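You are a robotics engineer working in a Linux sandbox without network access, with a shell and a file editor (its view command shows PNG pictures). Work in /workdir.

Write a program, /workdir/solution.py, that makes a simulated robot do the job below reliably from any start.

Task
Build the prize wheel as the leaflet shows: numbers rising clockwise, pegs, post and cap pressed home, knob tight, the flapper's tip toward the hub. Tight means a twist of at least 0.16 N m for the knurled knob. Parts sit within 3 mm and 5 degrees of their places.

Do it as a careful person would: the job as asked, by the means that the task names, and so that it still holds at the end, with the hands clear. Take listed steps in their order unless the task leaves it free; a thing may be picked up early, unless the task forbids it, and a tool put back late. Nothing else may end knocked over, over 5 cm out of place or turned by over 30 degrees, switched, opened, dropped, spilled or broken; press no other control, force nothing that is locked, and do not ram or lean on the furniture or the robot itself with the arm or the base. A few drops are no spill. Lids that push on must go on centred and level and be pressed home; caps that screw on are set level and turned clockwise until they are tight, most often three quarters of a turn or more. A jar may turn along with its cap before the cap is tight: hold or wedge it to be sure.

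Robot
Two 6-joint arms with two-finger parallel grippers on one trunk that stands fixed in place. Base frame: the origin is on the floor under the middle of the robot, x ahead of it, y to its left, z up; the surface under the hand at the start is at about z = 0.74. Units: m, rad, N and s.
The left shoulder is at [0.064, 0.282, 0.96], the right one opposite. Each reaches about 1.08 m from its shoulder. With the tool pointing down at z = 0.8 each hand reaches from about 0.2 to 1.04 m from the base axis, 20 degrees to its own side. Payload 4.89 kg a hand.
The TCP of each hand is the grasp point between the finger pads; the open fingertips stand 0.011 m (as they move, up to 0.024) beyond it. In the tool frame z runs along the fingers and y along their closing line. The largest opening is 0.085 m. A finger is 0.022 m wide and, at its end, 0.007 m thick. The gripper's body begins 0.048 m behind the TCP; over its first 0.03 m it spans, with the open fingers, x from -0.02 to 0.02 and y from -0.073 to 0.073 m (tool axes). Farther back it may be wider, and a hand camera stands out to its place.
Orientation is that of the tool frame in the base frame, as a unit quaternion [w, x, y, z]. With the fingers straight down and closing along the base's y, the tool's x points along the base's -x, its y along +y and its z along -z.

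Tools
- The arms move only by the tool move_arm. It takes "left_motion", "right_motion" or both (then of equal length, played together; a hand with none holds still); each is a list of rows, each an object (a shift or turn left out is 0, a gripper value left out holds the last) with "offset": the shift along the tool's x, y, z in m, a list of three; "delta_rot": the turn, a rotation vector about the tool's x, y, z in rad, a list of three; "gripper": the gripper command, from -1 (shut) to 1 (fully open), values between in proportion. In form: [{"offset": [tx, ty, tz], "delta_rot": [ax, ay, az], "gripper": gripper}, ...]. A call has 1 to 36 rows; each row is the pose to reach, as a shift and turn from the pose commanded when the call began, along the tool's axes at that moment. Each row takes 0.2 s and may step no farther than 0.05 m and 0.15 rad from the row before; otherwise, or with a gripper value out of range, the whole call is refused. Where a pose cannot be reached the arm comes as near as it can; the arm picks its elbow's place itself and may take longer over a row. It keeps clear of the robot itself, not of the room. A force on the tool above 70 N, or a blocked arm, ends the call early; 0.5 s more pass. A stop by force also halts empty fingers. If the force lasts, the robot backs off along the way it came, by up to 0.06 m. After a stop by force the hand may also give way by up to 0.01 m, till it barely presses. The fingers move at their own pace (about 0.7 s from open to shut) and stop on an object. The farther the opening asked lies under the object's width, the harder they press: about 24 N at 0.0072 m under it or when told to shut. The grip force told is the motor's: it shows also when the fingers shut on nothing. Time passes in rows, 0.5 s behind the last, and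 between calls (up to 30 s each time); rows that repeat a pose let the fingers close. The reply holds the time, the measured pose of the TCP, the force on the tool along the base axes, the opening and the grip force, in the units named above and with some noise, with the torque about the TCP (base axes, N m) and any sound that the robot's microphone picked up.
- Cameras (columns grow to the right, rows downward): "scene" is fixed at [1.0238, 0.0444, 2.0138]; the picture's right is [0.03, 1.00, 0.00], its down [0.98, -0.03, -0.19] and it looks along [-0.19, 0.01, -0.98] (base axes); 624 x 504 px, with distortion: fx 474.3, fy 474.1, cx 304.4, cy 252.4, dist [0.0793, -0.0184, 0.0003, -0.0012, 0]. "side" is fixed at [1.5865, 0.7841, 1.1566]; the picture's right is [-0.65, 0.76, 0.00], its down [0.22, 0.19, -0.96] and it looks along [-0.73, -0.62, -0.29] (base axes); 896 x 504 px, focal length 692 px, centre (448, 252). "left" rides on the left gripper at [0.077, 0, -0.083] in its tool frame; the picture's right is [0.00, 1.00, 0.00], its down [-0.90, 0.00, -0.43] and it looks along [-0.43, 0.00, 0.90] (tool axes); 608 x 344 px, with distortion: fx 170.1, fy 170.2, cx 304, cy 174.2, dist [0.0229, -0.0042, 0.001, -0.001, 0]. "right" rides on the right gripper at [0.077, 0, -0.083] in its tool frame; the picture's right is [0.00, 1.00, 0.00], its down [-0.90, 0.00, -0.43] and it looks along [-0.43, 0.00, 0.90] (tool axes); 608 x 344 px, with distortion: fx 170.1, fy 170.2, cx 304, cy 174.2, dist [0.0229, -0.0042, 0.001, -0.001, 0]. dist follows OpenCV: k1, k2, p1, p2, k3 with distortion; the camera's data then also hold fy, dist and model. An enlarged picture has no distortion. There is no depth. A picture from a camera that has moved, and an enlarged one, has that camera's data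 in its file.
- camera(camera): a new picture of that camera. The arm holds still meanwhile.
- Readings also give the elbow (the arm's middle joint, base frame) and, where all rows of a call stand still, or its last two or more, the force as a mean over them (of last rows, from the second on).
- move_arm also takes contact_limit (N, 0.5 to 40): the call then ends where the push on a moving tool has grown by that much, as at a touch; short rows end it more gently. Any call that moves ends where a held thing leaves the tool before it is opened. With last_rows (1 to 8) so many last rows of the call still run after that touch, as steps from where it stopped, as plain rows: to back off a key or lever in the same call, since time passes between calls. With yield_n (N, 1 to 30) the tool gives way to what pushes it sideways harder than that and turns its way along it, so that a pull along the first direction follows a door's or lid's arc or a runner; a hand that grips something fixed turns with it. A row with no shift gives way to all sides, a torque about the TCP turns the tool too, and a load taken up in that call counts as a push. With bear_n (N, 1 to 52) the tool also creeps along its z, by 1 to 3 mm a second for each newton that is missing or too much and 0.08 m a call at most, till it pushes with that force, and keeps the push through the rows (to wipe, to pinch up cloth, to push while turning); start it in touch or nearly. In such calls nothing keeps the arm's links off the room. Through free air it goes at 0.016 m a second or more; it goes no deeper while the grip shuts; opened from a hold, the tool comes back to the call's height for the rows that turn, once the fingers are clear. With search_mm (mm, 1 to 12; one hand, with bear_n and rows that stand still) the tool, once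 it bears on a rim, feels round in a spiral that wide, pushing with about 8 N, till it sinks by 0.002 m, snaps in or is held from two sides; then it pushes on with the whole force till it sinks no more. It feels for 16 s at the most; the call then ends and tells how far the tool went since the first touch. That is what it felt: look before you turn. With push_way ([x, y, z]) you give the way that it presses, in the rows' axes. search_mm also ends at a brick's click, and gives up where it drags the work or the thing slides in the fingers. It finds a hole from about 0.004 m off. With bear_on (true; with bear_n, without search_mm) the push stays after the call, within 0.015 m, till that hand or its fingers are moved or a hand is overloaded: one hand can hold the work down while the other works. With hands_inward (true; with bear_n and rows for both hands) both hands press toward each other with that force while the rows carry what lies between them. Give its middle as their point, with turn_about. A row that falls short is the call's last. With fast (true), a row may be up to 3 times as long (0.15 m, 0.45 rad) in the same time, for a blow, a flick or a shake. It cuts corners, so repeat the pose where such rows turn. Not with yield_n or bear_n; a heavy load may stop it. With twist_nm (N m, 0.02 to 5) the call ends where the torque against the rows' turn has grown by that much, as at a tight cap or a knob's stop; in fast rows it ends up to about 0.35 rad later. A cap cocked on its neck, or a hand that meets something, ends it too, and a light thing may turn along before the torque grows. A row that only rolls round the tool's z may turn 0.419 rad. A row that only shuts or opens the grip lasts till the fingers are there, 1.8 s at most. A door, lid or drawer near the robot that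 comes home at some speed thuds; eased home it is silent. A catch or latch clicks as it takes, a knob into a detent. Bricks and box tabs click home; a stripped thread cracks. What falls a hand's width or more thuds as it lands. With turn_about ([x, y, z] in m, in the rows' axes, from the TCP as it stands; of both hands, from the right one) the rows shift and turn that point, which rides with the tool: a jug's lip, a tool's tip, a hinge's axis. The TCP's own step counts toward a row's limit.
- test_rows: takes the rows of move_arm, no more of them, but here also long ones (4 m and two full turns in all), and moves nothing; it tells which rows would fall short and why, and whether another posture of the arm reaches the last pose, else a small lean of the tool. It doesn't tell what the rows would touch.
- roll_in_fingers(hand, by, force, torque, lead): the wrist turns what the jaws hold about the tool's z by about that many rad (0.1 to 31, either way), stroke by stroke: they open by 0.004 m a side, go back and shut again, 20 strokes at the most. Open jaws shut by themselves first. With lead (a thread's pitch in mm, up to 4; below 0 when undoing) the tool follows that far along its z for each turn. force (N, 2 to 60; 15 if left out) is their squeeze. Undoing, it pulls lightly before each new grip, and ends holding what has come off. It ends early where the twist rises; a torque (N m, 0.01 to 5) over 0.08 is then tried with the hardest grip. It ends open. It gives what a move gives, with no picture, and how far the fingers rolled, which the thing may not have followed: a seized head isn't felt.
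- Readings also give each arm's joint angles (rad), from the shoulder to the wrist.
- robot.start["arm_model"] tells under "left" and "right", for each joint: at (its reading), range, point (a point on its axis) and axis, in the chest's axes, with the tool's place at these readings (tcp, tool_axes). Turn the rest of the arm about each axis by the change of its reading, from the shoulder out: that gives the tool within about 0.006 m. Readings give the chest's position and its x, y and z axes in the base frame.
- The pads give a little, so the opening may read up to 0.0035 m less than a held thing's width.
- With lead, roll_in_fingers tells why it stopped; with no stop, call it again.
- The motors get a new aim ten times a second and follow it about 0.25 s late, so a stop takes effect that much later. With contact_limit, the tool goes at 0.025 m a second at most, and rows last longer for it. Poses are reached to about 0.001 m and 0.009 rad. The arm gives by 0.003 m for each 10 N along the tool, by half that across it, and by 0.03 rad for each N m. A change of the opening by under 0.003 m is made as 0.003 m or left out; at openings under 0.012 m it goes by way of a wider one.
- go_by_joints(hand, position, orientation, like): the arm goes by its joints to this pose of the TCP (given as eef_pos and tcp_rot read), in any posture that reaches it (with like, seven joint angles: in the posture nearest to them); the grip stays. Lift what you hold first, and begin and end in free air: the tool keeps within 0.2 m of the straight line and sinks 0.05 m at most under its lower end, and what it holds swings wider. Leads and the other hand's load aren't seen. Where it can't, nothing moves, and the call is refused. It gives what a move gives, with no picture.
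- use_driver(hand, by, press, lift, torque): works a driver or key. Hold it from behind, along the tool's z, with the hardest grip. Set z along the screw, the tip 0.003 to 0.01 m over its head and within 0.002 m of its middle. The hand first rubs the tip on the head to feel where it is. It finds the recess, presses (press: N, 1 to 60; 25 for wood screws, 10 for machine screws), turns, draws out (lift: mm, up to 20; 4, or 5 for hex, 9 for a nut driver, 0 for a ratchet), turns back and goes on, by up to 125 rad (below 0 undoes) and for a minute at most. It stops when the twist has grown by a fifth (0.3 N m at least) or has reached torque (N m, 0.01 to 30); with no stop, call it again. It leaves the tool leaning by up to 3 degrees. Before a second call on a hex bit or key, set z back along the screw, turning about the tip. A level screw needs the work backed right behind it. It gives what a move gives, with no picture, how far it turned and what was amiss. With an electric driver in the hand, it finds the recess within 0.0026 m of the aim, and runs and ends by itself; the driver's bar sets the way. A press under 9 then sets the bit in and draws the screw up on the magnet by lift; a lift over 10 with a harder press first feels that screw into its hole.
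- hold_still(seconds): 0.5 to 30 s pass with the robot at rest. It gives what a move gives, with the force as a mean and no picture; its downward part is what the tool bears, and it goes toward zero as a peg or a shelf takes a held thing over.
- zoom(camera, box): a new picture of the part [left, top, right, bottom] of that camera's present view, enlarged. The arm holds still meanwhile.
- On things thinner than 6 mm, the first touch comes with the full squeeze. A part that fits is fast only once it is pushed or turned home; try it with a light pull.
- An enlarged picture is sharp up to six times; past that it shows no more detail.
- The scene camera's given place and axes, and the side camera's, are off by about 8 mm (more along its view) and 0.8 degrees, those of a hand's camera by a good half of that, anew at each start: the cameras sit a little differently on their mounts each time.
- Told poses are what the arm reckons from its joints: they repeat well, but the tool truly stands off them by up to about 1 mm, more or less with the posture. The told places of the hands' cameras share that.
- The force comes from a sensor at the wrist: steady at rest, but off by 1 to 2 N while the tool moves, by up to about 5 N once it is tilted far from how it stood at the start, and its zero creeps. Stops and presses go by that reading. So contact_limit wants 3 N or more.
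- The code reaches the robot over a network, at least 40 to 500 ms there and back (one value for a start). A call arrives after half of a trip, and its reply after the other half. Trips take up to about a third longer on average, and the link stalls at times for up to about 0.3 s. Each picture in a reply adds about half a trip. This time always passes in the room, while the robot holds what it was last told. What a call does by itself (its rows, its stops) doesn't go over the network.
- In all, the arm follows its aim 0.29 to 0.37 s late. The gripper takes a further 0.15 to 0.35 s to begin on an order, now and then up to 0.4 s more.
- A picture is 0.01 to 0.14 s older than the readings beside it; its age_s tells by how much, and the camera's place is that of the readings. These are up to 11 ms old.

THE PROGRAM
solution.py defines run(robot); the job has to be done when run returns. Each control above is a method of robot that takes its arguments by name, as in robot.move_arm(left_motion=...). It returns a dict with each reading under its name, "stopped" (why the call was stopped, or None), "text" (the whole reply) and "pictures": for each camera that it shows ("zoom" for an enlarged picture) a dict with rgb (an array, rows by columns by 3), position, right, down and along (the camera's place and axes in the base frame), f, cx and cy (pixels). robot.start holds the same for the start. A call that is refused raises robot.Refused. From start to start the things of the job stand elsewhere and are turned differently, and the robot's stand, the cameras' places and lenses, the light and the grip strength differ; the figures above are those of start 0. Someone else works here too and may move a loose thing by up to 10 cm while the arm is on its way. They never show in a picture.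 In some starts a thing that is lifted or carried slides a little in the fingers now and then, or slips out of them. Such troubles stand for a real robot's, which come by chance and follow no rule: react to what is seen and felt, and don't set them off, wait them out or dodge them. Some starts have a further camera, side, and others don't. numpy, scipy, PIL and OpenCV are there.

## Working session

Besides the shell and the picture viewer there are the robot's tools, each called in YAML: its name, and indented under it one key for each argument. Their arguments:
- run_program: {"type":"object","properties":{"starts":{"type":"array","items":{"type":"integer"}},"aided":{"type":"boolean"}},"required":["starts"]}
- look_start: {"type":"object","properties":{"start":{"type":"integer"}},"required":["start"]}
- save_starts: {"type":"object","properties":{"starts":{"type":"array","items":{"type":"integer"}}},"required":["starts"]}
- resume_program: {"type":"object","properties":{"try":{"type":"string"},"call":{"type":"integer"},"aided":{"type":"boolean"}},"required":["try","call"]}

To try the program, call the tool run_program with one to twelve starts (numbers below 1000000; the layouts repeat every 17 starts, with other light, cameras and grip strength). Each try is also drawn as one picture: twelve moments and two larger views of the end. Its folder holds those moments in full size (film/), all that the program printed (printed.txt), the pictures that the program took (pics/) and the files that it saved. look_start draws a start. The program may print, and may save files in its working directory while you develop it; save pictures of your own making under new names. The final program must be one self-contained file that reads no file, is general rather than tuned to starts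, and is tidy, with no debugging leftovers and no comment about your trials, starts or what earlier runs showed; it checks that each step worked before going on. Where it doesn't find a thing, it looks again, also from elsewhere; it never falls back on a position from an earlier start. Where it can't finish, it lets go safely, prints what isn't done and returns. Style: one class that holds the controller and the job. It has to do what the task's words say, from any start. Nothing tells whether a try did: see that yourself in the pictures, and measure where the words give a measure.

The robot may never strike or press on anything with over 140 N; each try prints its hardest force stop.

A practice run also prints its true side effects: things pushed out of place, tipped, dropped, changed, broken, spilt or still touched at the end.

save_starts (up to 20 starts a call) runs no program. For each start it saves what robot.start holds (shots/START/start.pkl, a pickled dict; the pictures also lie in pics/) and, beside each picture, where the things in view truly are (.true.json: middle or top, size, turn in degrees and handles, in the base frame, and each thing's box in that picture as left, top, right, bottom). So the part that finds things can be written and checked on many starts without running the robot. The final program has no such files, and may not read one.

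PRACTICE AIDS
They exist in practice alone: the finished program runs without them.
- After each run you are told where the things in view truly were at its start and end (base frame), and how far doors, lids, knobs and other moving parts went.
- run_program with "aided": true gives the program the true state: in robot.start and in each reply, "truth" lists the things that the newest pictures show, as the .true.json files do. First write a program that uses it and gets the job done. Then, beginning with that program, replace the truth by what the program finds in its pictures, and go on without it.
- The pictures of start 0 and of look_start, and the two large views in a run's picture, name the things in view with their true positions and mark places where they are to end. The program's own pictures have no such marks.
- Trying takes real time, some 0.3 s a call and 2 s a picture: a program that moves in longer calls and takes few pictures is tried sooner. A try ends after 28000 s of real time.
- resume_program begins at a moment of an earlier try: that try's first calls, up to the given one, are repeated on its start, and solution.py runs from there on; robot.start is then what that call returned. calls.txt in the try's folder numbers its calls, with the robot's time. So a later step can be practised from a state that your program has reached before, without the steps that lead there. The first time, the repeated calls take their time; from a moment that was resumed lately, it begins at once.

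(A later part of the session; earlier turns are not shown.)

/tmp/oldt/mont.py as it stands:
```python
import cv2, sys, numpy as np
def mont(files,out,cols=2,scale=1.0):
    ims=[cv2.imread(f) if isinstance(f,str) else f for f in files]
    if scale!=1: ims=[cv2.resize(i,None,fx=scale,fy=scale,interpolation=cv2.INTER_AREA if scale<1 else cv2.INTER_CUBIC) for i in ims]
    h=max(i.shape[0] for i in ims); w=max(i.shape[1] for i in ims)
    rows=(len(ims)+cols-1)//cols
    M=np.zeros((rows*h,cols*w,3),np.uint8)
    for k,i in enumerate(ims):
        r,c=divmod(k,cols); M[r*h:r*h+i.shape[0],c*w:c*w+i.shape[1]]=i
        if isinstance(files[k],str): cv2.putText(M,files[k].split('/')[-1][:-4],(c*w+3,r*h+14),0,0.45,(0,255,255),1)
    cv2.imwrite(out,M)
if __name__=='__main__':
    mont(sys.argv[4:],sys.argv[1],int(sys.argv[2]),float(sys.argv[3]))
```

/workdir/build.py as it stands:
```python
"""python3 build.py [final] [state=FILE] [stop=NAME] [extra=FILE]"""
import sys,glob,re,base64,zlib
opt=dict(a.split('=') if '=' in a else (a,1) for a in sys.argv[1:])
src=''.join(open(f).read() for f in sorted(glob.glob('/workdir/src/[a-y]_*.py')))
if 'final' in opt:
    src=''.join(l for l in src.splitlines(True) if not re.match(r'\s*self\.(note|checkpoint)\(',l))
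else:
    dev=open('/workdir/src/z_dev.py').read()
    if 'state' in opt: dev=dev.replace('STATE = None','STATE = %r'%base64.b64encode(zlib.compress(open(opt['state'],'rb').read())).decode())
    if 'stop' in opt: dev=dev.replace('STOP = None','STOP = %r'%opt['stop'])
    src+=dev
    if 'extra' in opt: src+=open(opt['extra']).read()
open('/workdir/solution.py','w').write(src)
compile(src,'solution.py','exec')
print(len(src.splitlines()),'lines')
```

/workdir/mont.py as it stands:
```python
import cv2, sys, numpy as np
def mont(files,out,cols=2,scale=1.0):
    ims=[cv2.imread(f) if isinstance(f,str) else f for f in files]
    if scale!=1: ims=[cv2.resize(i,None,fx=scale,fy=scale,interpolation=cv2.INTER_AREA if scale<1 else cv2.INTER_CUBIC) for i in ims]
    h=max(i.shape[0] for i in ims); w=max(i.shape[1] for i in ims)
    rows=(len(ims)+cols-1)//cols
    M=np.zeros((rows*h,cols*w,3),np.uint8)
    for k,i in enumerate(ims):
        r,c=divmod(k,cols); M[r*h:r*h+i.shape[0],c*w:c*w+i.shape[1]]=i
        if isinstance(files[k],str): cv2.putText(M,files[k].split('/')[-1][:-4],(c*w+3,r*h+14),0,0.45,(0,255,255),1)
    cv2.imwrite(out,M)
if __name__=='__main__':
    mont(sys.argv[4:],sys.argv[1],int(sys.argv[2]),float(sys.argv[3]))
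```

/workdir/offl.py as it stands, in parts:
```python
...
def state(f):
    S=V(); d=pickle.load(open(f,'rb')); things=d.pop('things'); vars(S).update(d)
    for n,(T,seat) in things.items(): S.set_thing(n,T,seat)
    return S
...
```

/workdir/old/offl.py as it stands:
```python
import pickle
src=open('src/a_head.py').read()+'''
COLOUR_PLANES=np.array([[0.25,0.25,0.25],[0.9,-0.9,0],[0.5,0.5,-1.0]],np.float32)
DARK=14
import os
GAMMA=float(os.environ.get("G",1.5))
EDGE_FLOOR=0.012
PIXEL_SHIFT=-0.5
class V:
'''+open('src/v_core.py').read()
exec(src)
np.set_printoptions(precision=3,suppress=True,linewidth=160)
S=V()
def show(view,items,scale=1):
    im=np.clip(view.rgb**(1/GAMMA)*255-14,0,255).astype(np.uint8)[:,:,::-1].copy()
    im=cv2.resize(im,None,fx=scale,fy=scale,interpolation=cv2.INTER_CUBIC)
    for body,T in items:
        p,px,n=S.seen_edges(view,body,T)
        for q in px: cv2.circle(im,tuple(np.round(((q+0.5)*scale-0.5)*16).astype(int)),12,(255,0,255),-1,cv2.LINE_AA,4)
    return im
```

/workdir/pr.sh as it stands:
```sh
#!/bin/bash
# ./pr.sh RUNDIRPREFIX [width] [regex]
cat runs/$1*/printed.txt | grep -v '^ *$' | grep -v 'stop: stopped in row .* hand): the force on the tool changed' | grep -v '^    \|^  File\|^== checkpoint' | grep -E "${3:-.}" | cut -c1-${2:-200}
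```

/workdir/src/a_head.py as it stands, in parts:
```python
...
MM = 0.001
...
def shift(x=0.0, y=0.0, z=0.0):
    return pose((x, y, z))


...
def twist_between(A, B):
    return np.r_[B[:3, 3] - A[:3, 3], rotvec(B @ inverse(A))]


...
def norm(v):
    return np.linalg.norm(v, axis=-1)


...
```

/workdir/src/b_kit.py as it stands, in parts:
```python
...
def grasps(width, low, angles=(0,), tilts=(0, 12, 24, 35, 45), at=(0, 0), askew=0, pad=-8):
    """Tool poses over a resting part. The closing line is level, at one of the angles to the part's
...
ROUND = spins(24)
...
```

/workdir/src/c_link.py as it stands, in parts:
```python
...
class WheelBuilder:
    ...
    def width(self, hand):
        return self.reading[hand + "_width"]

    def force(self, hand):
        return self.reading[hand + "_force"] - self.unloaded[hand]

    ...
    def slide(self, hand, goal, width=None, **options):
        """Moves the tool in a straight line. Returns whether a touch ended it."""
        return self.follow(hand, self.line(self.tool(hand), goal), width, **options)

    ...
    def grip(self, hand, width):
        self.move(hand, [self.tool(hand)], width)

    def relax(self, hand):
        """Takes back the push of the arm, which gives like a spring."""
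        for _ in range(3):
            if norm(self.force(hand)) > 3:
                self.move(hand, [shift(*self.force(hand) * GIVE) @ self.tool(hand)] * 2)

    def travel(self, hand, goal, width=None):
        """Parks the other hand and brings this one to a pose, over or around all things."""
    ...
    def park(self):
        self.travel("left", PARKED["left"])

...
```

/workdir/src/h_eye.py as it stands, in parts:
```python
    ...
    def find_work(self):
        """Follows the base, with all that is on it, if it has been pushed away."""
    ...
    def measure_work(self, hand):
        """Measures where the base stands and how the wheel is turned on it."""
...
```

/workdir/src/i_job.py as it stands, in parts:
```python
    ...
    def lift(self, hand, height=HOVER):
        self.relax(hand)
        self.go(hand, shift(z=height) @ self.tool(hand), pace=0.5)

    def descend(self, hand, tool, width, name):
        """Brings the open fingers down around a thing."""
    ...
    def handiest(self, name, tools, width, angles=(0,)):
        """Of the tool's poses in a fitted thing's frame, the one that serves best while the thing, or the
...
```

```bash
cd /workdir && ./pr.sh 050_start242 170 | sed -n '22,50p'; ./pr.sh 050_start242 170 | grep -n -A14 'v072' | cut -c1-170;  python3 mont.py /tmp/m.png 3 0.85 runs/050_start242/v00[678]*.jpg runs/050_start242/v07[456]*.jpg runs/050_start242/v090*.jpg runs/050_start242/v084*.jpg
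```

```text
[62 100s] locate peg 3 0.9794 (918.5 -87.3 4.8 h105.2 t90.0) v006
[64 103s] at grasp [-0.24 -0.08  0.56  5.98 -2.18 -1.36] [0.4 0.1 0. ]
[65 105s] grip 0.0097 0.01 [0.4 0.1 0.1]
[68 113s] laid peg 3 -0.2379
[70 116s] plan peg 6 right  tilt 0 w36 cost 2.5 turn 0 [0.6  0.06]
[73 124s] locate peg 6 0.9898 (667.3 -49.8 4.9 h-97.6 t90.0) v007
[73 124s] locate rack 1 (624.8 -198.3 -0.0 h90.2 t0.0) v008
[75 127s] at grasp [ 0.2   0.13  0.07 -3.86  2.26  2.41] [-0.2 -0.1 -0.4]
[76 129s] grip 0 0.036 [ 0.3 -0.4  0.5]
Setback: the fingers missed the peg 6.
[80 136s] work base 0.9419 (790.1 -140.0 0.1 h90.2 t0.0)
[81 136s] locate leaflet 0.9993 (561.9 -120.0 -0.1 h0.3 t61.0) v009
[91 136s] plan wheel right  tilt -12 w38 cost 0.4 turn 0 
[93 152s] locate wheel 0.9476 (964.5 -426.1 -0.3 h-7.2 t0.0) v010
[95 156s] at grasp [-0.46 -0.26 -0.15 -2.05  7.02 -1.63] [0.5 0.1 0.3]
[96 158s] grip 0.0376 0.038 [-0.5  0.   0.8]
[100 164s] load wheel 0.9571 (791.0 -138.9 91.9 h30.0 t0.1) v011 [ 0.33 -0.14  0.15 -0.19  0.17  0.57]
[101 168s] down wheel -0.5977 [-1.  -0.6  2.8] [-0.4  -0.39  7.4   1.68 -0.59  3.13]
[108 175s] locate wheel 0.9479 (790.5 -139.7 31.7 h68.5 t0.0) v012
[108 175s] plan segment 1 left  tilt -35 w53 cost 0.8 turn 0 
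[111 185s] locate segment 1 0.9294 (1000.2 21.1 -0.3 h56.8 t0.0) v013
[113 188s] at grasp [ 0.02  0.7  -0.3  -0.31 -1.53 -0.62] [-0.4 -0.4  0. ]
[114 190s] grip 0.0528 0.0527 [-0.4 -0.1  0. ]
[117 193s] locate wheel 0.9056 (791.0 -139.1 31.5 h68.6 t0.0) v014
[119 195s] load segment 1 0.9478 (847.8 -92.8 56.2 h39.1 t0.6) v015 [-0.07 -0.52 -0.83 -1.03 15.62 -4.  ]
[120 197s] down segment 1 1.51 [-0.5  0.1  1.9] [-0.12 -0.61  9.54  7.72  2.4  -0.97]
[123 200s] locate wheel 0.8708 (790.8 -139.3 31.3 h68.4 t0.0) v016
[124 200s] inspect segment 1 0.9919 (848.5 -94.2 43.2 h39.1 t0.0) v017 [ 0.23 -0.45 -0.13  0.    0.   11.59]
[124 200s] plan segment 2 left  tilt 0 w53 cost 1.3 turn 120 
162:[343 577s] locate wheel 0.8956 (790.8 -140.3 32.0 h-84.7 t0.0) v072
163-[344 577s] inspect peg 2 0.9243 (691.9 -95.1 37.8 h-84.7 t0.7) v073 [ 1.    0.79  3.79  1.46 12.76  0.  ]
164-[346 583s] locate peg 6 0.9562 (767.2 -7.1 5.0 h-104.3 t90.0) v074
165-Setback: no hand can take the peg 6.
166-[349 590s] work wheel 0.9051 (790.4 -140.1 32.0 h-84.7 t0.0)
167-[350 590s] locate leaflet 0.9994 (561.9 -120.1 -0.1 h0.2 t61.0) v075
168-[360 590s] seek ['peg 6'] left
169-[370 590s] plan peg 6 right  tilt -25 w10 cost 4.3 turn 0 [ 0.6  -0.56]
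170-[372 605s] locate peg 6 0.4444 (995.9 -732.0 11.5 h-176.0 t86.2) v076
171-Setback: the peg 6 isn't where it was.
172-[375 612s] work wheel 0.8936 (790.4 -140.1 32.0 h-84.7 t0.0)
173-[376 612s] locate leaflet 0.9997 (561.8 -119.9 -0.1 h0.3 t61.0) v077
174-[386 612s] seek ['peg 6'] left
175-[396 612s] plan peg 6 right  tilt -20 w10 cost 4.5 turn 0 [ 0.6  -0.57]
176-[398 627s] locate peg 6 0.3857 (1002.8 -738.0 21.5 h-173.1 t85.3) v078
```

View /tmp/m.png

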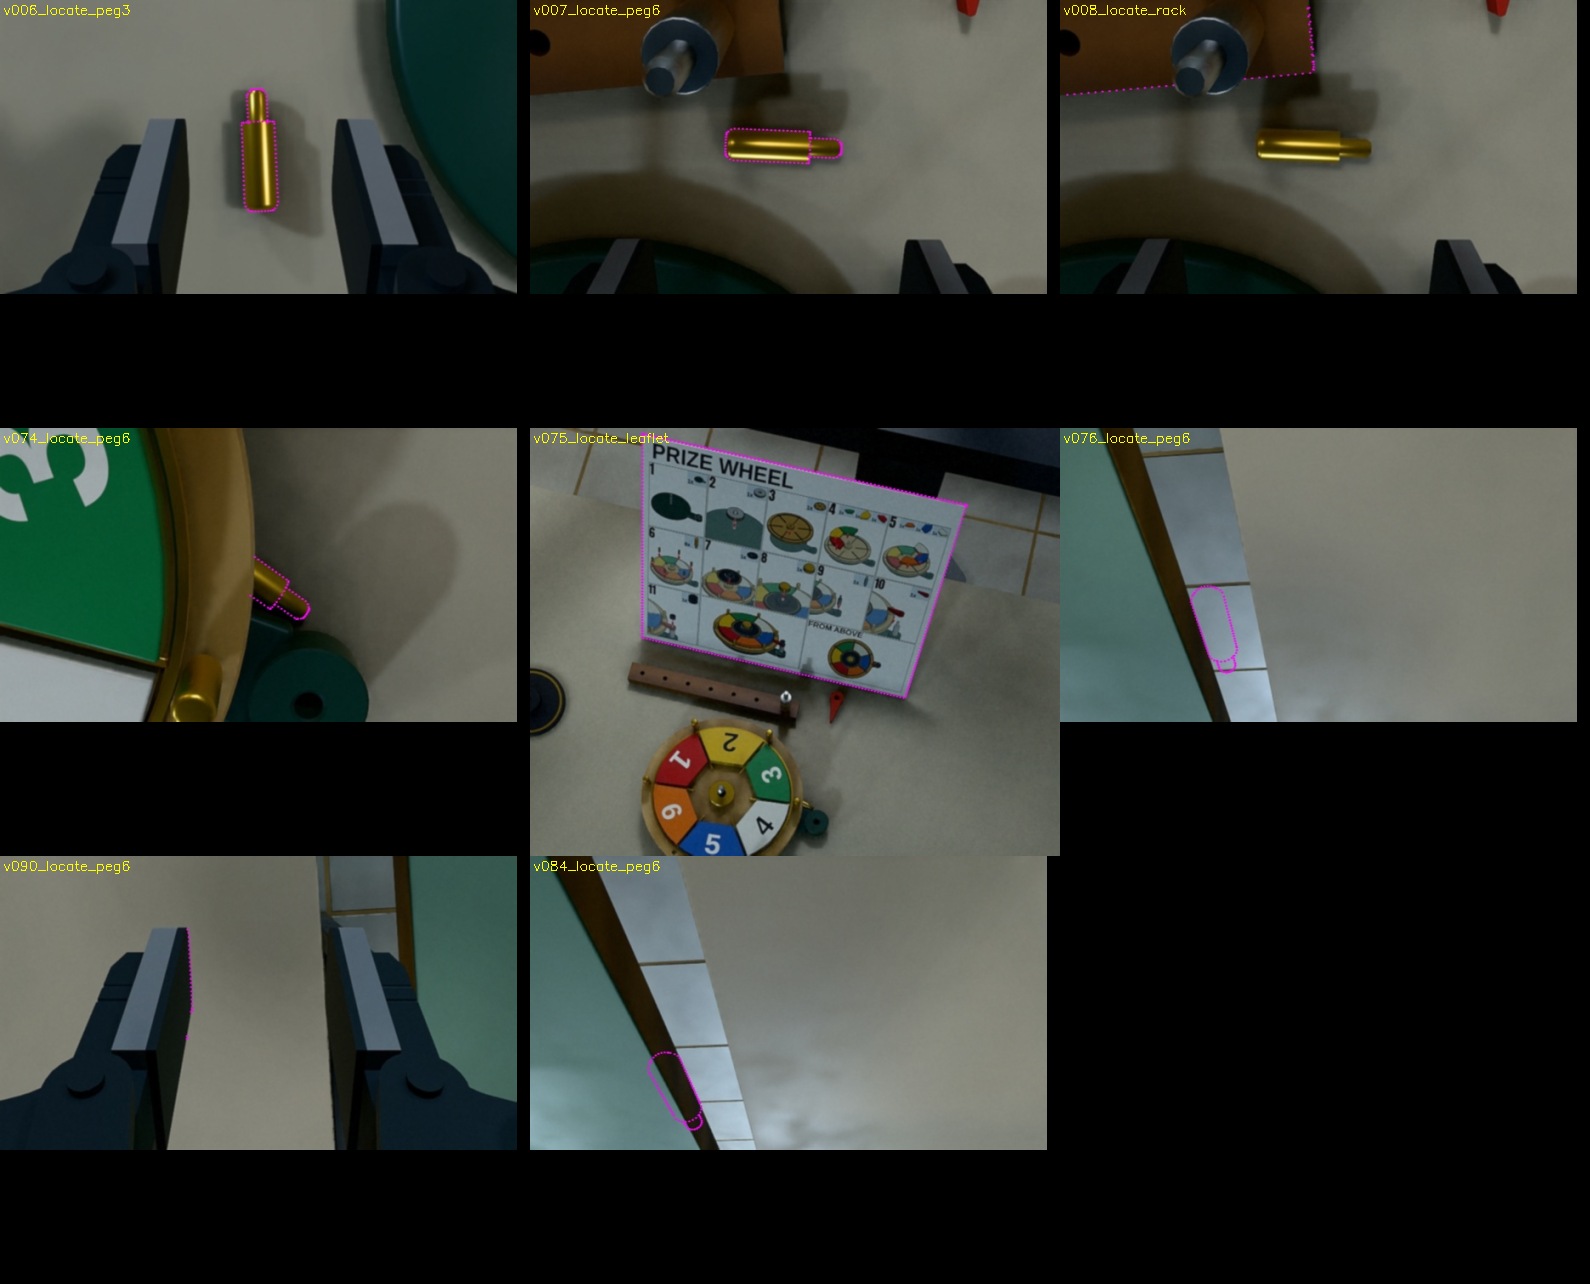

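```bash
cd /workdir && ./pr.sh 050_start238 170 | grep -B9 -A7 'fell short\|sit in the fingers'; echo ======; grep -B12 -A8 'was stopped in row' runs/050_start240/printed.txt | cut -c1-330 | grep -v '^ *$'; python3 - <<'EOF'
from offl import *
for r in sorted(glob.glob('runs/050_*')):
    S=state(sorted(glob.glob(r+'/state*.pkl'))[2]); print(r,S.table.ravel())
EOF
```

```text
[108 192s] load segment 1 1 (741.5 31.9 55.0 h89.7 t0.1) v016 [-0.37 -0.62  0.12 -0.04  1.16 -2.08]
[109 194s] down segment 1 -0.1002 [ 0.7 -0.8  2.5] [ 0.84 -0.41  7.9   3.68 -0.39 -0.45]
[112 197s] locate wheel 0.9325 (740.6 -40.8 31.6 h119.2 t0.0) v017
[113 197s] inspect segment 1 0.9524 (741.9 32.1 43.5 h89.8 t0.0) v018 [-0.15 -0.21 -0.12  0.    0.   10.7 ]
[113 197s] plan segment 2 left  tilt 0 w53 cost 0.3 turn 0 
[116 205s] locate segment 2 0.9868 (529.3 458.3 -0.3 h-108.4 t0.0) v019
[118 208s] at grasp [ 1.05  0.16  1.22  3.95 -0.64 -4.66] [-0.1 -0.6  3.2]
[120 211s] grip 0 0.0527 [-1.3  1.3 21.8]
Setback: the fingers missed the segment 2.
Setback: the left hand fell short.
[124 218s] work wheel 0.8767 (741.0 -40.7 31.6 h119.2 t0.0)
[125 218s] locate leaflet 0.9674 (512.1 -21.1 0.0 h-0.2 t61.0) v020
[135 218s] plan segment 2 left  tilt 12 w53 cost 0.9 turn 0 
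[137 232s] locate segment 2 0.9342 (534.1 487.4 -0.5 h-104.9 t0.0) v021
[139 236s] at grasp [-0.39 -0.01  0.25 -1.42  0.92 -4.77] [-0.6  0.6 -0.5]
[140 238s] grip 0.0528 0.0527 [-0.7  0.5 -0.5]
[144 246s] locate wheel 0.9702 (740.4 -40.3 31.2 h118.9 t0.0) v022
--
[604 1134s] locate wheel 1 (739.8 -40.4 31.0 h1.1 t0.0) v155
[605 1134s] inspect flapper 0.8338 (740.3 101.5 56.1 h-89.8 t0.0) v156 [ 0.28 -0.01  0.    0.    0.    2.5 ]
[605 1134s] plan cap left  tilt -35 w18 cost 0.8 turn 0 
[608 1141s] locate cap 0.8621 (938.5 41.4 -0.5 h0.0 t0.0) v157
[610 1144s] at grasp [ 0.35 -0.1  -0.4  -2.66  8.03  0.13] [0.6 0.6 0.3]
[611 1146s] grip 0.018 0.018 [0.3 0.3 0.7]
[614 1149s] locate wheel 0.9796 (739.3 -39.8 31.1 h1.1 t0.0) v158
[615 1149s] socket base 0.6942 (731.8 -39.3 -0.6 h86.9 t0.0) v159 [-0.64  0.62 -0.15]
[617 1152s] load cap 0.5667 (740.0 103.4 82.6 h-14.7 t0.5) v160 [-0.02  0.39  0.03 -0.05 -0.46  0.44]
Setback: the cap doesn't sit in the fingers as it should.
[620 1158s] laid cap -0.1898
[624 1165s] work wheel 0.9183 (740.5 -40.0 31.1 h1.4 t0.0)
[625 1165s] locate leaflet 0.97 (512.1 -21.2 -0.1 h-0.3 t61.0) v161
[635 1165s] plan cap left  tilt 0 w18 cost 0.1 turn 0 
[637 1176s] locate cap 0.9444 (673.1 222.9 -0.1 h0.0 t0.0) v162
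[639 1181s] at grasp [ 0.12  0.37 -0.27  2.24  1.72 -1.06] [-0.8 -0.1 -0.5]
[640 1182s] grip 0.018 0.018 [-1.  -0.2 -0.2]
======
[508 874s] locate wheel 0.8917 (788.1 -139.9 31.4 h-51.2 t0.0) v117
== checkpoint 508 real 1221
[510 878s] locate wheel 0.9509 (788.4 -139.9 31.3 h-51.3 t0.0) v118
[511 878s] inspect segment 1 0.9206 (856.8 -166.1 43.0 h-21.5 t0.0) v119 [ 0.27  0.36 -0.31  0.    0.   -3.01]
[512 878s] inspect segment 2 0.7698 (800.2 -212.6 43.1 h-81.9 t0.0) v120 [  0.71   0.69  -0.13   0.     0.   -11.46]
[513 878s] inspect segment 3 0.9917 (731.4 -185.5 43.4 h-141.1 t0.0) v121 [-0.06 -0.02  0.1   0.    0.    2.53]
[514 878s] inspect segment 4 1 (720.7 -113.9 43.6 h158.5 t0.0) v122 [-0.48  0.39  0.3   0.    0.   -3.85]
[515 878s] inspect segment 5 0.9524 (777.6 -67.0 42.9 h98.0 t0.0) v123 [  0.66  -0.42  -0.33   0.     0.   -12.58]
[516 878s] inspect segment 6 0.9683 (845.8 -93.9 43.1 h38.7 t0.0) v124 [ 0.55 -0.02 -0.14  0.    0.   -0.96]
[518 881s] locate wheel 0.9612 (788.7 -139.9 31.3 h-51.3 t0.0) v125
[520 884s] at grasp [ 0.56 -0.35  0.68 -2.37  1.55 -0.86] [ 0.2 -0.1 -0.8]
   stop: stopped in row 3 (right hand): the held thing left the tool; the commanded pose is now the measured one
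Setback: the right hand was stopped in row 3 (right hand): the held thing left the tool; the commanded pose is now the measured one.
[526 894s] work wheel 0.9424 (788.6 -139.6 31.4 h-51.3 t0.0)
[527 894s] locate leaflet 0.9999 (561.6 -121.4 -0.0 h-0.4 t61.0) v126
== checkpoint 537 real 1272
[539 906s] locate wheel 0.9012 (788.6 -139.7 31.4 h-58.5 t0.0) v127
[540 906s] inspect segment 1 0.9286 (853.1 -174.2 42.9 h-28.5 t0.0) v128 [ 0.18  0.33 -0.43  0.    0.   -1.55]
[541 906s] inspect segment 2 0.8254 (791.3 -213.0 43.2 h-89.1 t0.0) v129 [  0.43   0.67  -0.17   0.     0.   -10.81]
[542 906s] inspect segment 3 0.9603 (726.4 -177.7 43.6 h-148.0 t0.0) v130 [-0.07 -0.13  0.22  0.    0.    8.62]
[543 906s] inspect segment 4 1 (724.4 -105.1 43.7 h151.3 t0.0) v131 [-0.1   0.24  0.37  0.    0.   -4.4 ]
runs/050_start238 [ 0.312 -0.616  1.146  0.57 ]
runs/050_start239 [ 0.278 -0.624  1.04   0.562]
runs/050_start240 [ 0.358 -0.714  1.196  0.47 ]
runs/050_start241 [ 0.262 -0.614  1.096  0.57 ]
runs/050_start242 [ 0.36  -0.71   1.196  0.474]
runs/050_start243 [ 0.31  -0.612  1.142  0.572]
runs/050_start244 [ 0.362 -0.712  1.196  0.472]
runs/050_start245 [ 0.36  -0.658  1.196  0.522]
runs/050_start246 [ 0.31  -0.712  1.146  0.474]
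runs/050_start247 [ 0.412 -0.714  1.246  0.47 ]
runs/050_start248 [ 0.362 -0.612  1.196  0.574]
runs/050_start249 [ 0.412 -0.71   1.246  0.474]
```

```bash
cd /workdir && sed -n 116,126p runs/050_start238/calls.txt | cut -c1-420; grep -n -A8 '^\[118 ' runs/050_start238/printed.txt | cut -c1-250; python3 mont.py /tmp/m.png 3 0.85 runs/050_start238/v019*.jpg runs/050_start238/v021*.jpg runs/050_start238/v159*.jpg runs/050_start238/v160*.jpg
```

```text
116 205.2 s zoom
117 206.6 s move_arm
118 208.3 s move_arm
119 209.5 s move_arm
120 211.4 s move_arm
121 213.2 s move_arm
122 215.4 s move_arm
123 217.9 s move_arm
124 218.1 s zoom
125 218.4 s zoom
126 219.0 s camera
65:[118 208s] at grasp [ 1.05  0.16  1.22  3.95 -0.64 -4.66] [-0.1 -0.6  3.2]
66-[120 211s] grip 0 0.0527 [-1.3  1.3 21.8]
67-Setback: the fingers missed the segment 2.
68-Setback: the left hand fell short.
69-[124 218s] work wheel 0.8767 (741.0 -40.7 31.6 h119.2 t0.0)
70-[125 218s] locate leaflet 0.9674 (512.1 -21.1 0.0 h-0.2 t61.0) v020
71-== checkpoint 135 real 269
72-[135 218s] plan segment 2 left  tilt 12 w53 cost 0.9 turn 0 
73-[137 232s] locate segment 2 0.9342 (534.1 487.4 -0.5 h-104.9 t0.0) v021
```

View /tmp/m.png

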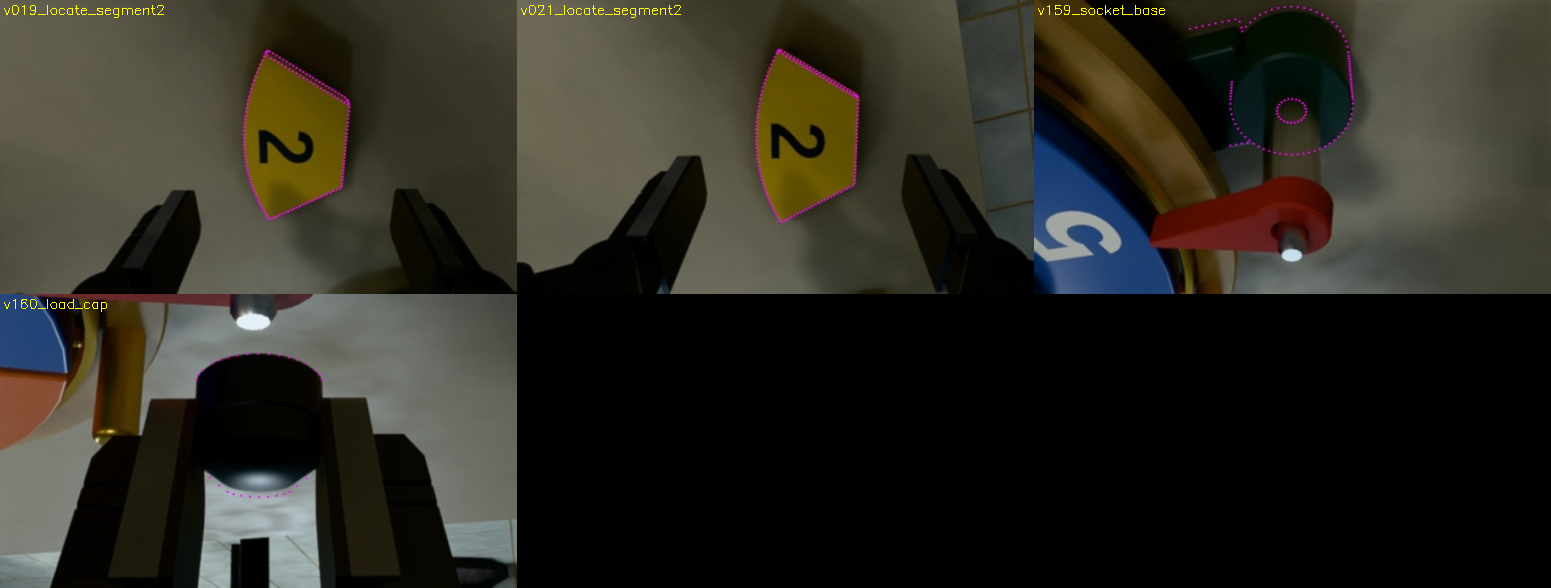

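```bash
cd /workdir && ls runs/050_start242/state* | tr '\n' ' '; grep -h 'load cap' runs/04[237]*/printed.txt runs/050*/printed.txt | awk '{print $5}' | sort -n | head -12 | tr '\n' ' '; cat > /tmp/x_base.py <<'EOF'


class Dev(Dev):
    def build(self):
        tools = np.vstack([ROUND @ hold.tool for hold in grasps(8.4, 74, tilts=(0,))])
        cost, hand, tool = self.handiest("base", tools, 0.03)
        tool = self.things["base"].T @ tool
        self.travel(hand, shift(z=0.04) @ tool, 0.03)
        self.measure_work(hand)
        self.descend(hand, tool, 0.03, "base")
        self.grip(hand, 0)
        print("width", self.width(hand), self.force(hand))
        for k in range(6):
            stopped = self.slide(hand, shift(x=0.004) @ self.tool(hand), contact_limit=12)
            print(k, stopped, twist_between(tool, self.tool(hand)) / MM, self.force(hand))
            if stopped or norm(self.force(hand)) > 14:
                break
        self.relax(hand)
        self.grip(hand, 0.03)
        self.lift(hand)
        self.park()
        self.find_work()
        print(self.things["base"].T)
EOF
python3 build.py state=runs/050_start242/state0091.pkl extra=/tmp/x_base.py
```

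```text
runs/050_start242/state0001.pkl runs/050_start242/state0059.pkl runs/050_start242/state0070.pkl runs/050_start242/state0091.pkl runs/050_start242/state0108.pkl runs/050_start242/state0124.pkl runs/050_start242/state0135.pkl runs/050_start242/state0152.pkl runs/050_start242/state0162.pkl runs/050_start242/state0180.pkl runs/050_start242/state0195.pkl runs/050_start242/state0211.pkl runs/050_start242/state0226.pkl runs/050_start242/state0245.pkl runs/050_start242/state0265.pkl runs/050_start242/state0282.pkl runs/050_start242/state0294.pkl runs/050_start242/state0313.pkl runs/050_start242/state0325.pkl runs/050_start242/state0344.pkl runs/050_start242/state0370.pkl runs/050_start242/state0396.pkl runs/050_start242/state0422.pkl runs/050_start242/state0448.pkl runs/050_start242/state0474.pkl runs/050_start242/state0500.pkl runs/050_start242/state0526.pkl runs/050_start242/state0552.pkl runs/050_start242/state0584.pkl 0.5667 0.599 0.7213 0.8263 0.8667 0.871 0.871 0.8889 0.8977 0.92 0.9231 0.931 2162 lines
```

resume_program:
  try: "050_start242"
  call: 91

```text
start 242: the program ran to its end; ended at 155 s after 10 calls; force stops 0; side effects: none; picture: runs/051_start242/film.png
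truly, at the start (base frame, m): thrust bearing middle [0.838, 0.269, 0.745], turned 108.0 degrees; wooden wheel middle [0.964, -0.426, 0.752], turned -37.0 degrees; red segment middle [0.999, 0.02, 0.746], turned 147.0 degrees; yellow segment middle [0.733, 0.332, 0.746], turned 89.0 degrees; green segment middle [0.987, 0.363, 0.746], turned 11.0 degrees; white segment middle [0.522, 0.197, 0.746], turned 96.0 degrees; blue segment middle [0.538, 0.331, 0.746], turned 1.0 degrees; orange segment middle [0.694, 0.094, 0.746], turned 75.0 degrees; hub cover middle [0.707, -0.469, 0.748], turned 95.0 degrees; red flapper middle [0.604, -0.012, 0.745], turned 180.0 degrees; brass peg middle [0.665, -0.068, 0.745], turned -98.0 degrees; brass peg middle [0.751, -0.353, 0.745], turned -67.0 degrees; brass peg middle [0.914, -0.071, 0.745], turned 105.0 degrees; brass peg middle [0.702, -0.293, 0.745], turned 158.0 degrees; brass peg middle [0.431, -0.411, 0.745], turned 151.0 degrees; brass peg middle [0.83, 0.078, 0.745], turned 52.0 degrees
truly, at the end (base frame, m): thrust bearing middle [0.79, -0.139, 0.767], turned 78.0 degrees; wooden wheel middle [0.964, -0.426, 0.752], turned -37.0 degrees; red segment middle [0.999, 0.02, 0.746], turned 147.0 degrees; yellow segment middle [0.733, 0.332, 0.746], turned 89.0 degrees; green segment middle [0.987, 0.363, 0.746], turned 11.0 degrees; white segment middle [0.522, 0.197, 0.746], turned 96.0 degrees; blue segment middle [0.538, 0.331, 0.746], turned 1.0 degrees; orange segment middle [0.694, 0.094, 0.746], turned 75.0 degrees; hub cover middle [0.707, -0.469, 0.748], turned 95.0 degrees; red flapper middle [0.604, -0.012, 0.745], turned 180.0 degrees; brass peg middle [0.763, -0.024, 0.745], turned 165.0 degrees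; brass peg middle [0.751, -0.353, 0.745], turned -67.0 degrees; brass peg middle [0.617, 0.249, 0.745], turned 89.0 degrees; brass peg middle [0.702, -0.293, 0.745], turned 158.0 degrees; brass peg middle [0.431, -0.411, 0.745], turned 151.0 degrees; brass peg middle [0.83, 0.078, 0.745], turned 52.0 degrees
[93 142s] locate base 0.9095 (789.8 -140.0 0.2 h90.0 t0.0) v010
[95 145s] at grasp [ 0.23 -0.48 -0.32 -1.04  3.86 -5.87] [0.7 0.5 0.5]
width 0.0076 [0.9 0.6 0.5]
   stop: stopped in row 2 (right hand): the force on the tool changed by as much as was asked; the commanded pose now l
0 True [ 0.43 -0.28 -0.32 -5.58 12.99 -3.94] [0.5 0.1 1.2]
[101 155s] work base 0.9457 (789.9 -140.0 0.2 h90.0 t0.0)
[[-0.   -1.    0.    0.79]
 [ 1.   -0.    0.   -0.14]
 [ 0.    0.    1.    0.74]
 [ 0.    0.    0.    1.  ]]
real 15 s, 101 calls
```

```bash
cd /workdir && sed -i 's/contact_limit=12/contact_limit=30/; s/> 14:/> 32:/; s/shift(x=0.004)/shift(x=0.006)/; s/range(6)/range(4)/' /tmp/x_base.py && python3 build.py state=runs/050_start242/state0091.pkl extra=/tmp/x_base.py; python3 -c "
import json,glob
for f in sorted(glob.glob('shots/0/pics/*scene*.true.json')+glob.glob('shots/0/*scene*.true.json'))[:1]: print(open(f).read()[:1500])"
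```

```text
2162 lines
{"time_s": 0.0, "things": [{"name": "thrust bearing", "centre": [0.986, 0.152, 0.745], "size": [0.048, 0.048, 0.01], "yaw": -78.0, "tilt": 0, "foot_top_z": [0.74, 0.75], "box": [332, 325, 350, 344]}, {"name": "wooden wheel", "centre": [0.892, -0.356, 0.752], "size": [0.236, 0.235, 0.024], "yaw": -171.0, "tilt": 0, "foot_top_z": [0.74, 0.764], "box": [99, 260, 193, 351]}, {"name": "red segment", "centre": [0.587, 0.289, 0.746], "size": [0.095, 0.053, 0.012], "yaw": -137.0, "tilt": 0, "foot_top_z": [0.74, 0.752], "box": [371, 173, 400, 201]}, {"name": "yellow segment", "centre": [0.529, 0.459, 0.746], "size": [0.095, 0.053, 0.012], "yaw": -18.0, "tilt": 0, "foot_top_z": [0.74, 0.752], "box": [432, 158, 455, 181]}, {"name": "green segment", "centre": [0.694, 0.461, 0.746], "size": [0.095, 0.053, 0.012], "yaw": -76.0, "tilt": 0, "foot_top_z": [0.74, 0.752], "box": [430, 212, 463, 235]}, {"name": "white segment", "centre": [0.73, 0.288, 0.746], "size": [0.095, 0.053, 0.012], "yaw": 101.0, "tilt": 0, "foot_top_z": [0.74, 0.752], "box": [371, 227, 404, 249]}, {"name": "blue segment", "centre": [0.933, 0.394, 0.746], "size": [0.095, 0.053, 0.012], "yaw": 153.0, "tilt": 0, "foot_top_z": [0.74, 0.752], "box": [419, 298, 445, 330]}, {"name": "orange segment", "centre": [0.903, 0.281, 0.746], "size": [0.095, 0.053, 0.012], "yaw": -147.0, "tilt": 0, "foot_top_z": [0.74, 0.752], "box": [375, 284, 404, 315]}, {"name": "hub cover", "centre": [0.48, -0.439, 0.748], "size": [0.11, 0.11, 0.016]
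```

resume_program:
  try: "050_start242"
  call: 91

```text
start 242: the program ran to its end; ended at 162 s after 16 calls; force stops 0; side effects: none; picture: runs/052_start242/film.png
truly, at the start (base frame, m): thrust bearing middle [0.838, 0.269, 0.745], turned 108.0 degrees; wooden wheel middle [0.964, -0.426, 0.752], turned -37.0 degrees; red segment middle [0.999, 0.02, 0.746], turned 147.0 degrees; yellow segment middle [0.733, 0.332, 0.746], turned 89.0 degrees; green segment middle [0.987, 0.363, 0.746], turned 11.0 degrees; white segment middle [0.522, 0.197, 0.746], turned 96.0 degrees; blue segment middle [0.538, 0.331, 0.746], turned 1.0 degrees; orange segment middle [0.694, 0.094, 0.746], turned 75.0 degrees; hub cover middle [0.707, -0.469, 0.748], turned 95.0 degrees; red flapper middle [0.604, -0.012, 0.745], turned 180.0 degrees; brass peg middle [0.665, -0.068, 0.745], turned -98.0 degrees; brass peg middle [0.751, -0.353, 0.745], turned -67.0 degrees; brass peg middle [0.914, -0.071, 0.745], turned 105.0 degrees; brass peg middle [0.702, -0.293, 0.745], turned 158.0 degrees; brass peg middle [0.431, -0.411, 0.745], turned 151.0 degrees; brass peg middle [0.83, 0.078, 0.745], turned 52.0 degrees
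truly, at the end (base frame, m): thrust bearing middle [0.8, -0.14, 0.767], turned 80.0 degrees; wooden wheel middle [0.964, -0.426, 0.752], turned -37.0 degrees; red segment middle [0.999, 0.02, 0.746], turned 147.0 degrees; yellow segment middle [0.733, 0.332, 0.746], turned 89.0 degrees; green segment middle [0.987, 0.363, 0.746], turned 11.0 degrees; white segment middle [0.522, 0.197, 0.746], turned 96.0 degrees; blue segment middle [0.538, 0.331, 0.746], turned 1.0 degrees; orange segment middle [0.694, 0.094, 0.746], turned 75.0 degrees; hub cover middle [0.707, -0.469, 0.748], turned 95.0 degrees; red flapper middle [0.604, -0.012, 0.745], turned 180.0 degrees; brass peg middle [0.763, -0.024, 0.745], turned 165.0 degrees; brass peg middle [0.751, -0.353, 0.745], turned -67.0 degrees; brass peg middle [0.617, 0.249, 0.745], turned 89.0 degrees; brass peg middle [0.702, -0.293, 0.745], turned 158.0 degrees; brass peg middle [0.431, -0.411, 0.745], turned 151.0 degrees; brass peg middle [0.83, 0.078, 0.745], turned 52.0 degrees
 base 0.93 (790.0 -140.1 0.1 h90.0 t0.0) v010
[95 145s] at grasp [-0.07  0.12 -0.02  1.04 -3.86 -2.01] [0.7 0.  0.4]
width 0.0076 [ 1.7 -1.8  0.9]
0 False [ 0.33  0.02  0.28 -3.65 13.52 -1.49] [-16.5  -4.1   5. ]
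1 False [ 4.23  0.92 -0.52 -1.88 22.29 -1.49] [-21.9  -2.7   3.4]
2 False [11.03  2.22 -1.22 -2.76 17.9  -3.94] [-20.8  -0.4   2.8]
3 False [17.13  2.72 -1.22 -2.24 15.97 -3.94] [-19.8   1.1   0. ]
[107 161s] work base 0.7816 (800.1 -140.9 0.1 h90.0 t0.0)
[[-0.04 -1.    0.    0.8 ]
 [ 1.   -0.04  0.   -0.14]
 [ 0.    0.    1.    0.74]
 [ 0.    0.    0.    1.  ]]
real 18 s, 107 calls
```

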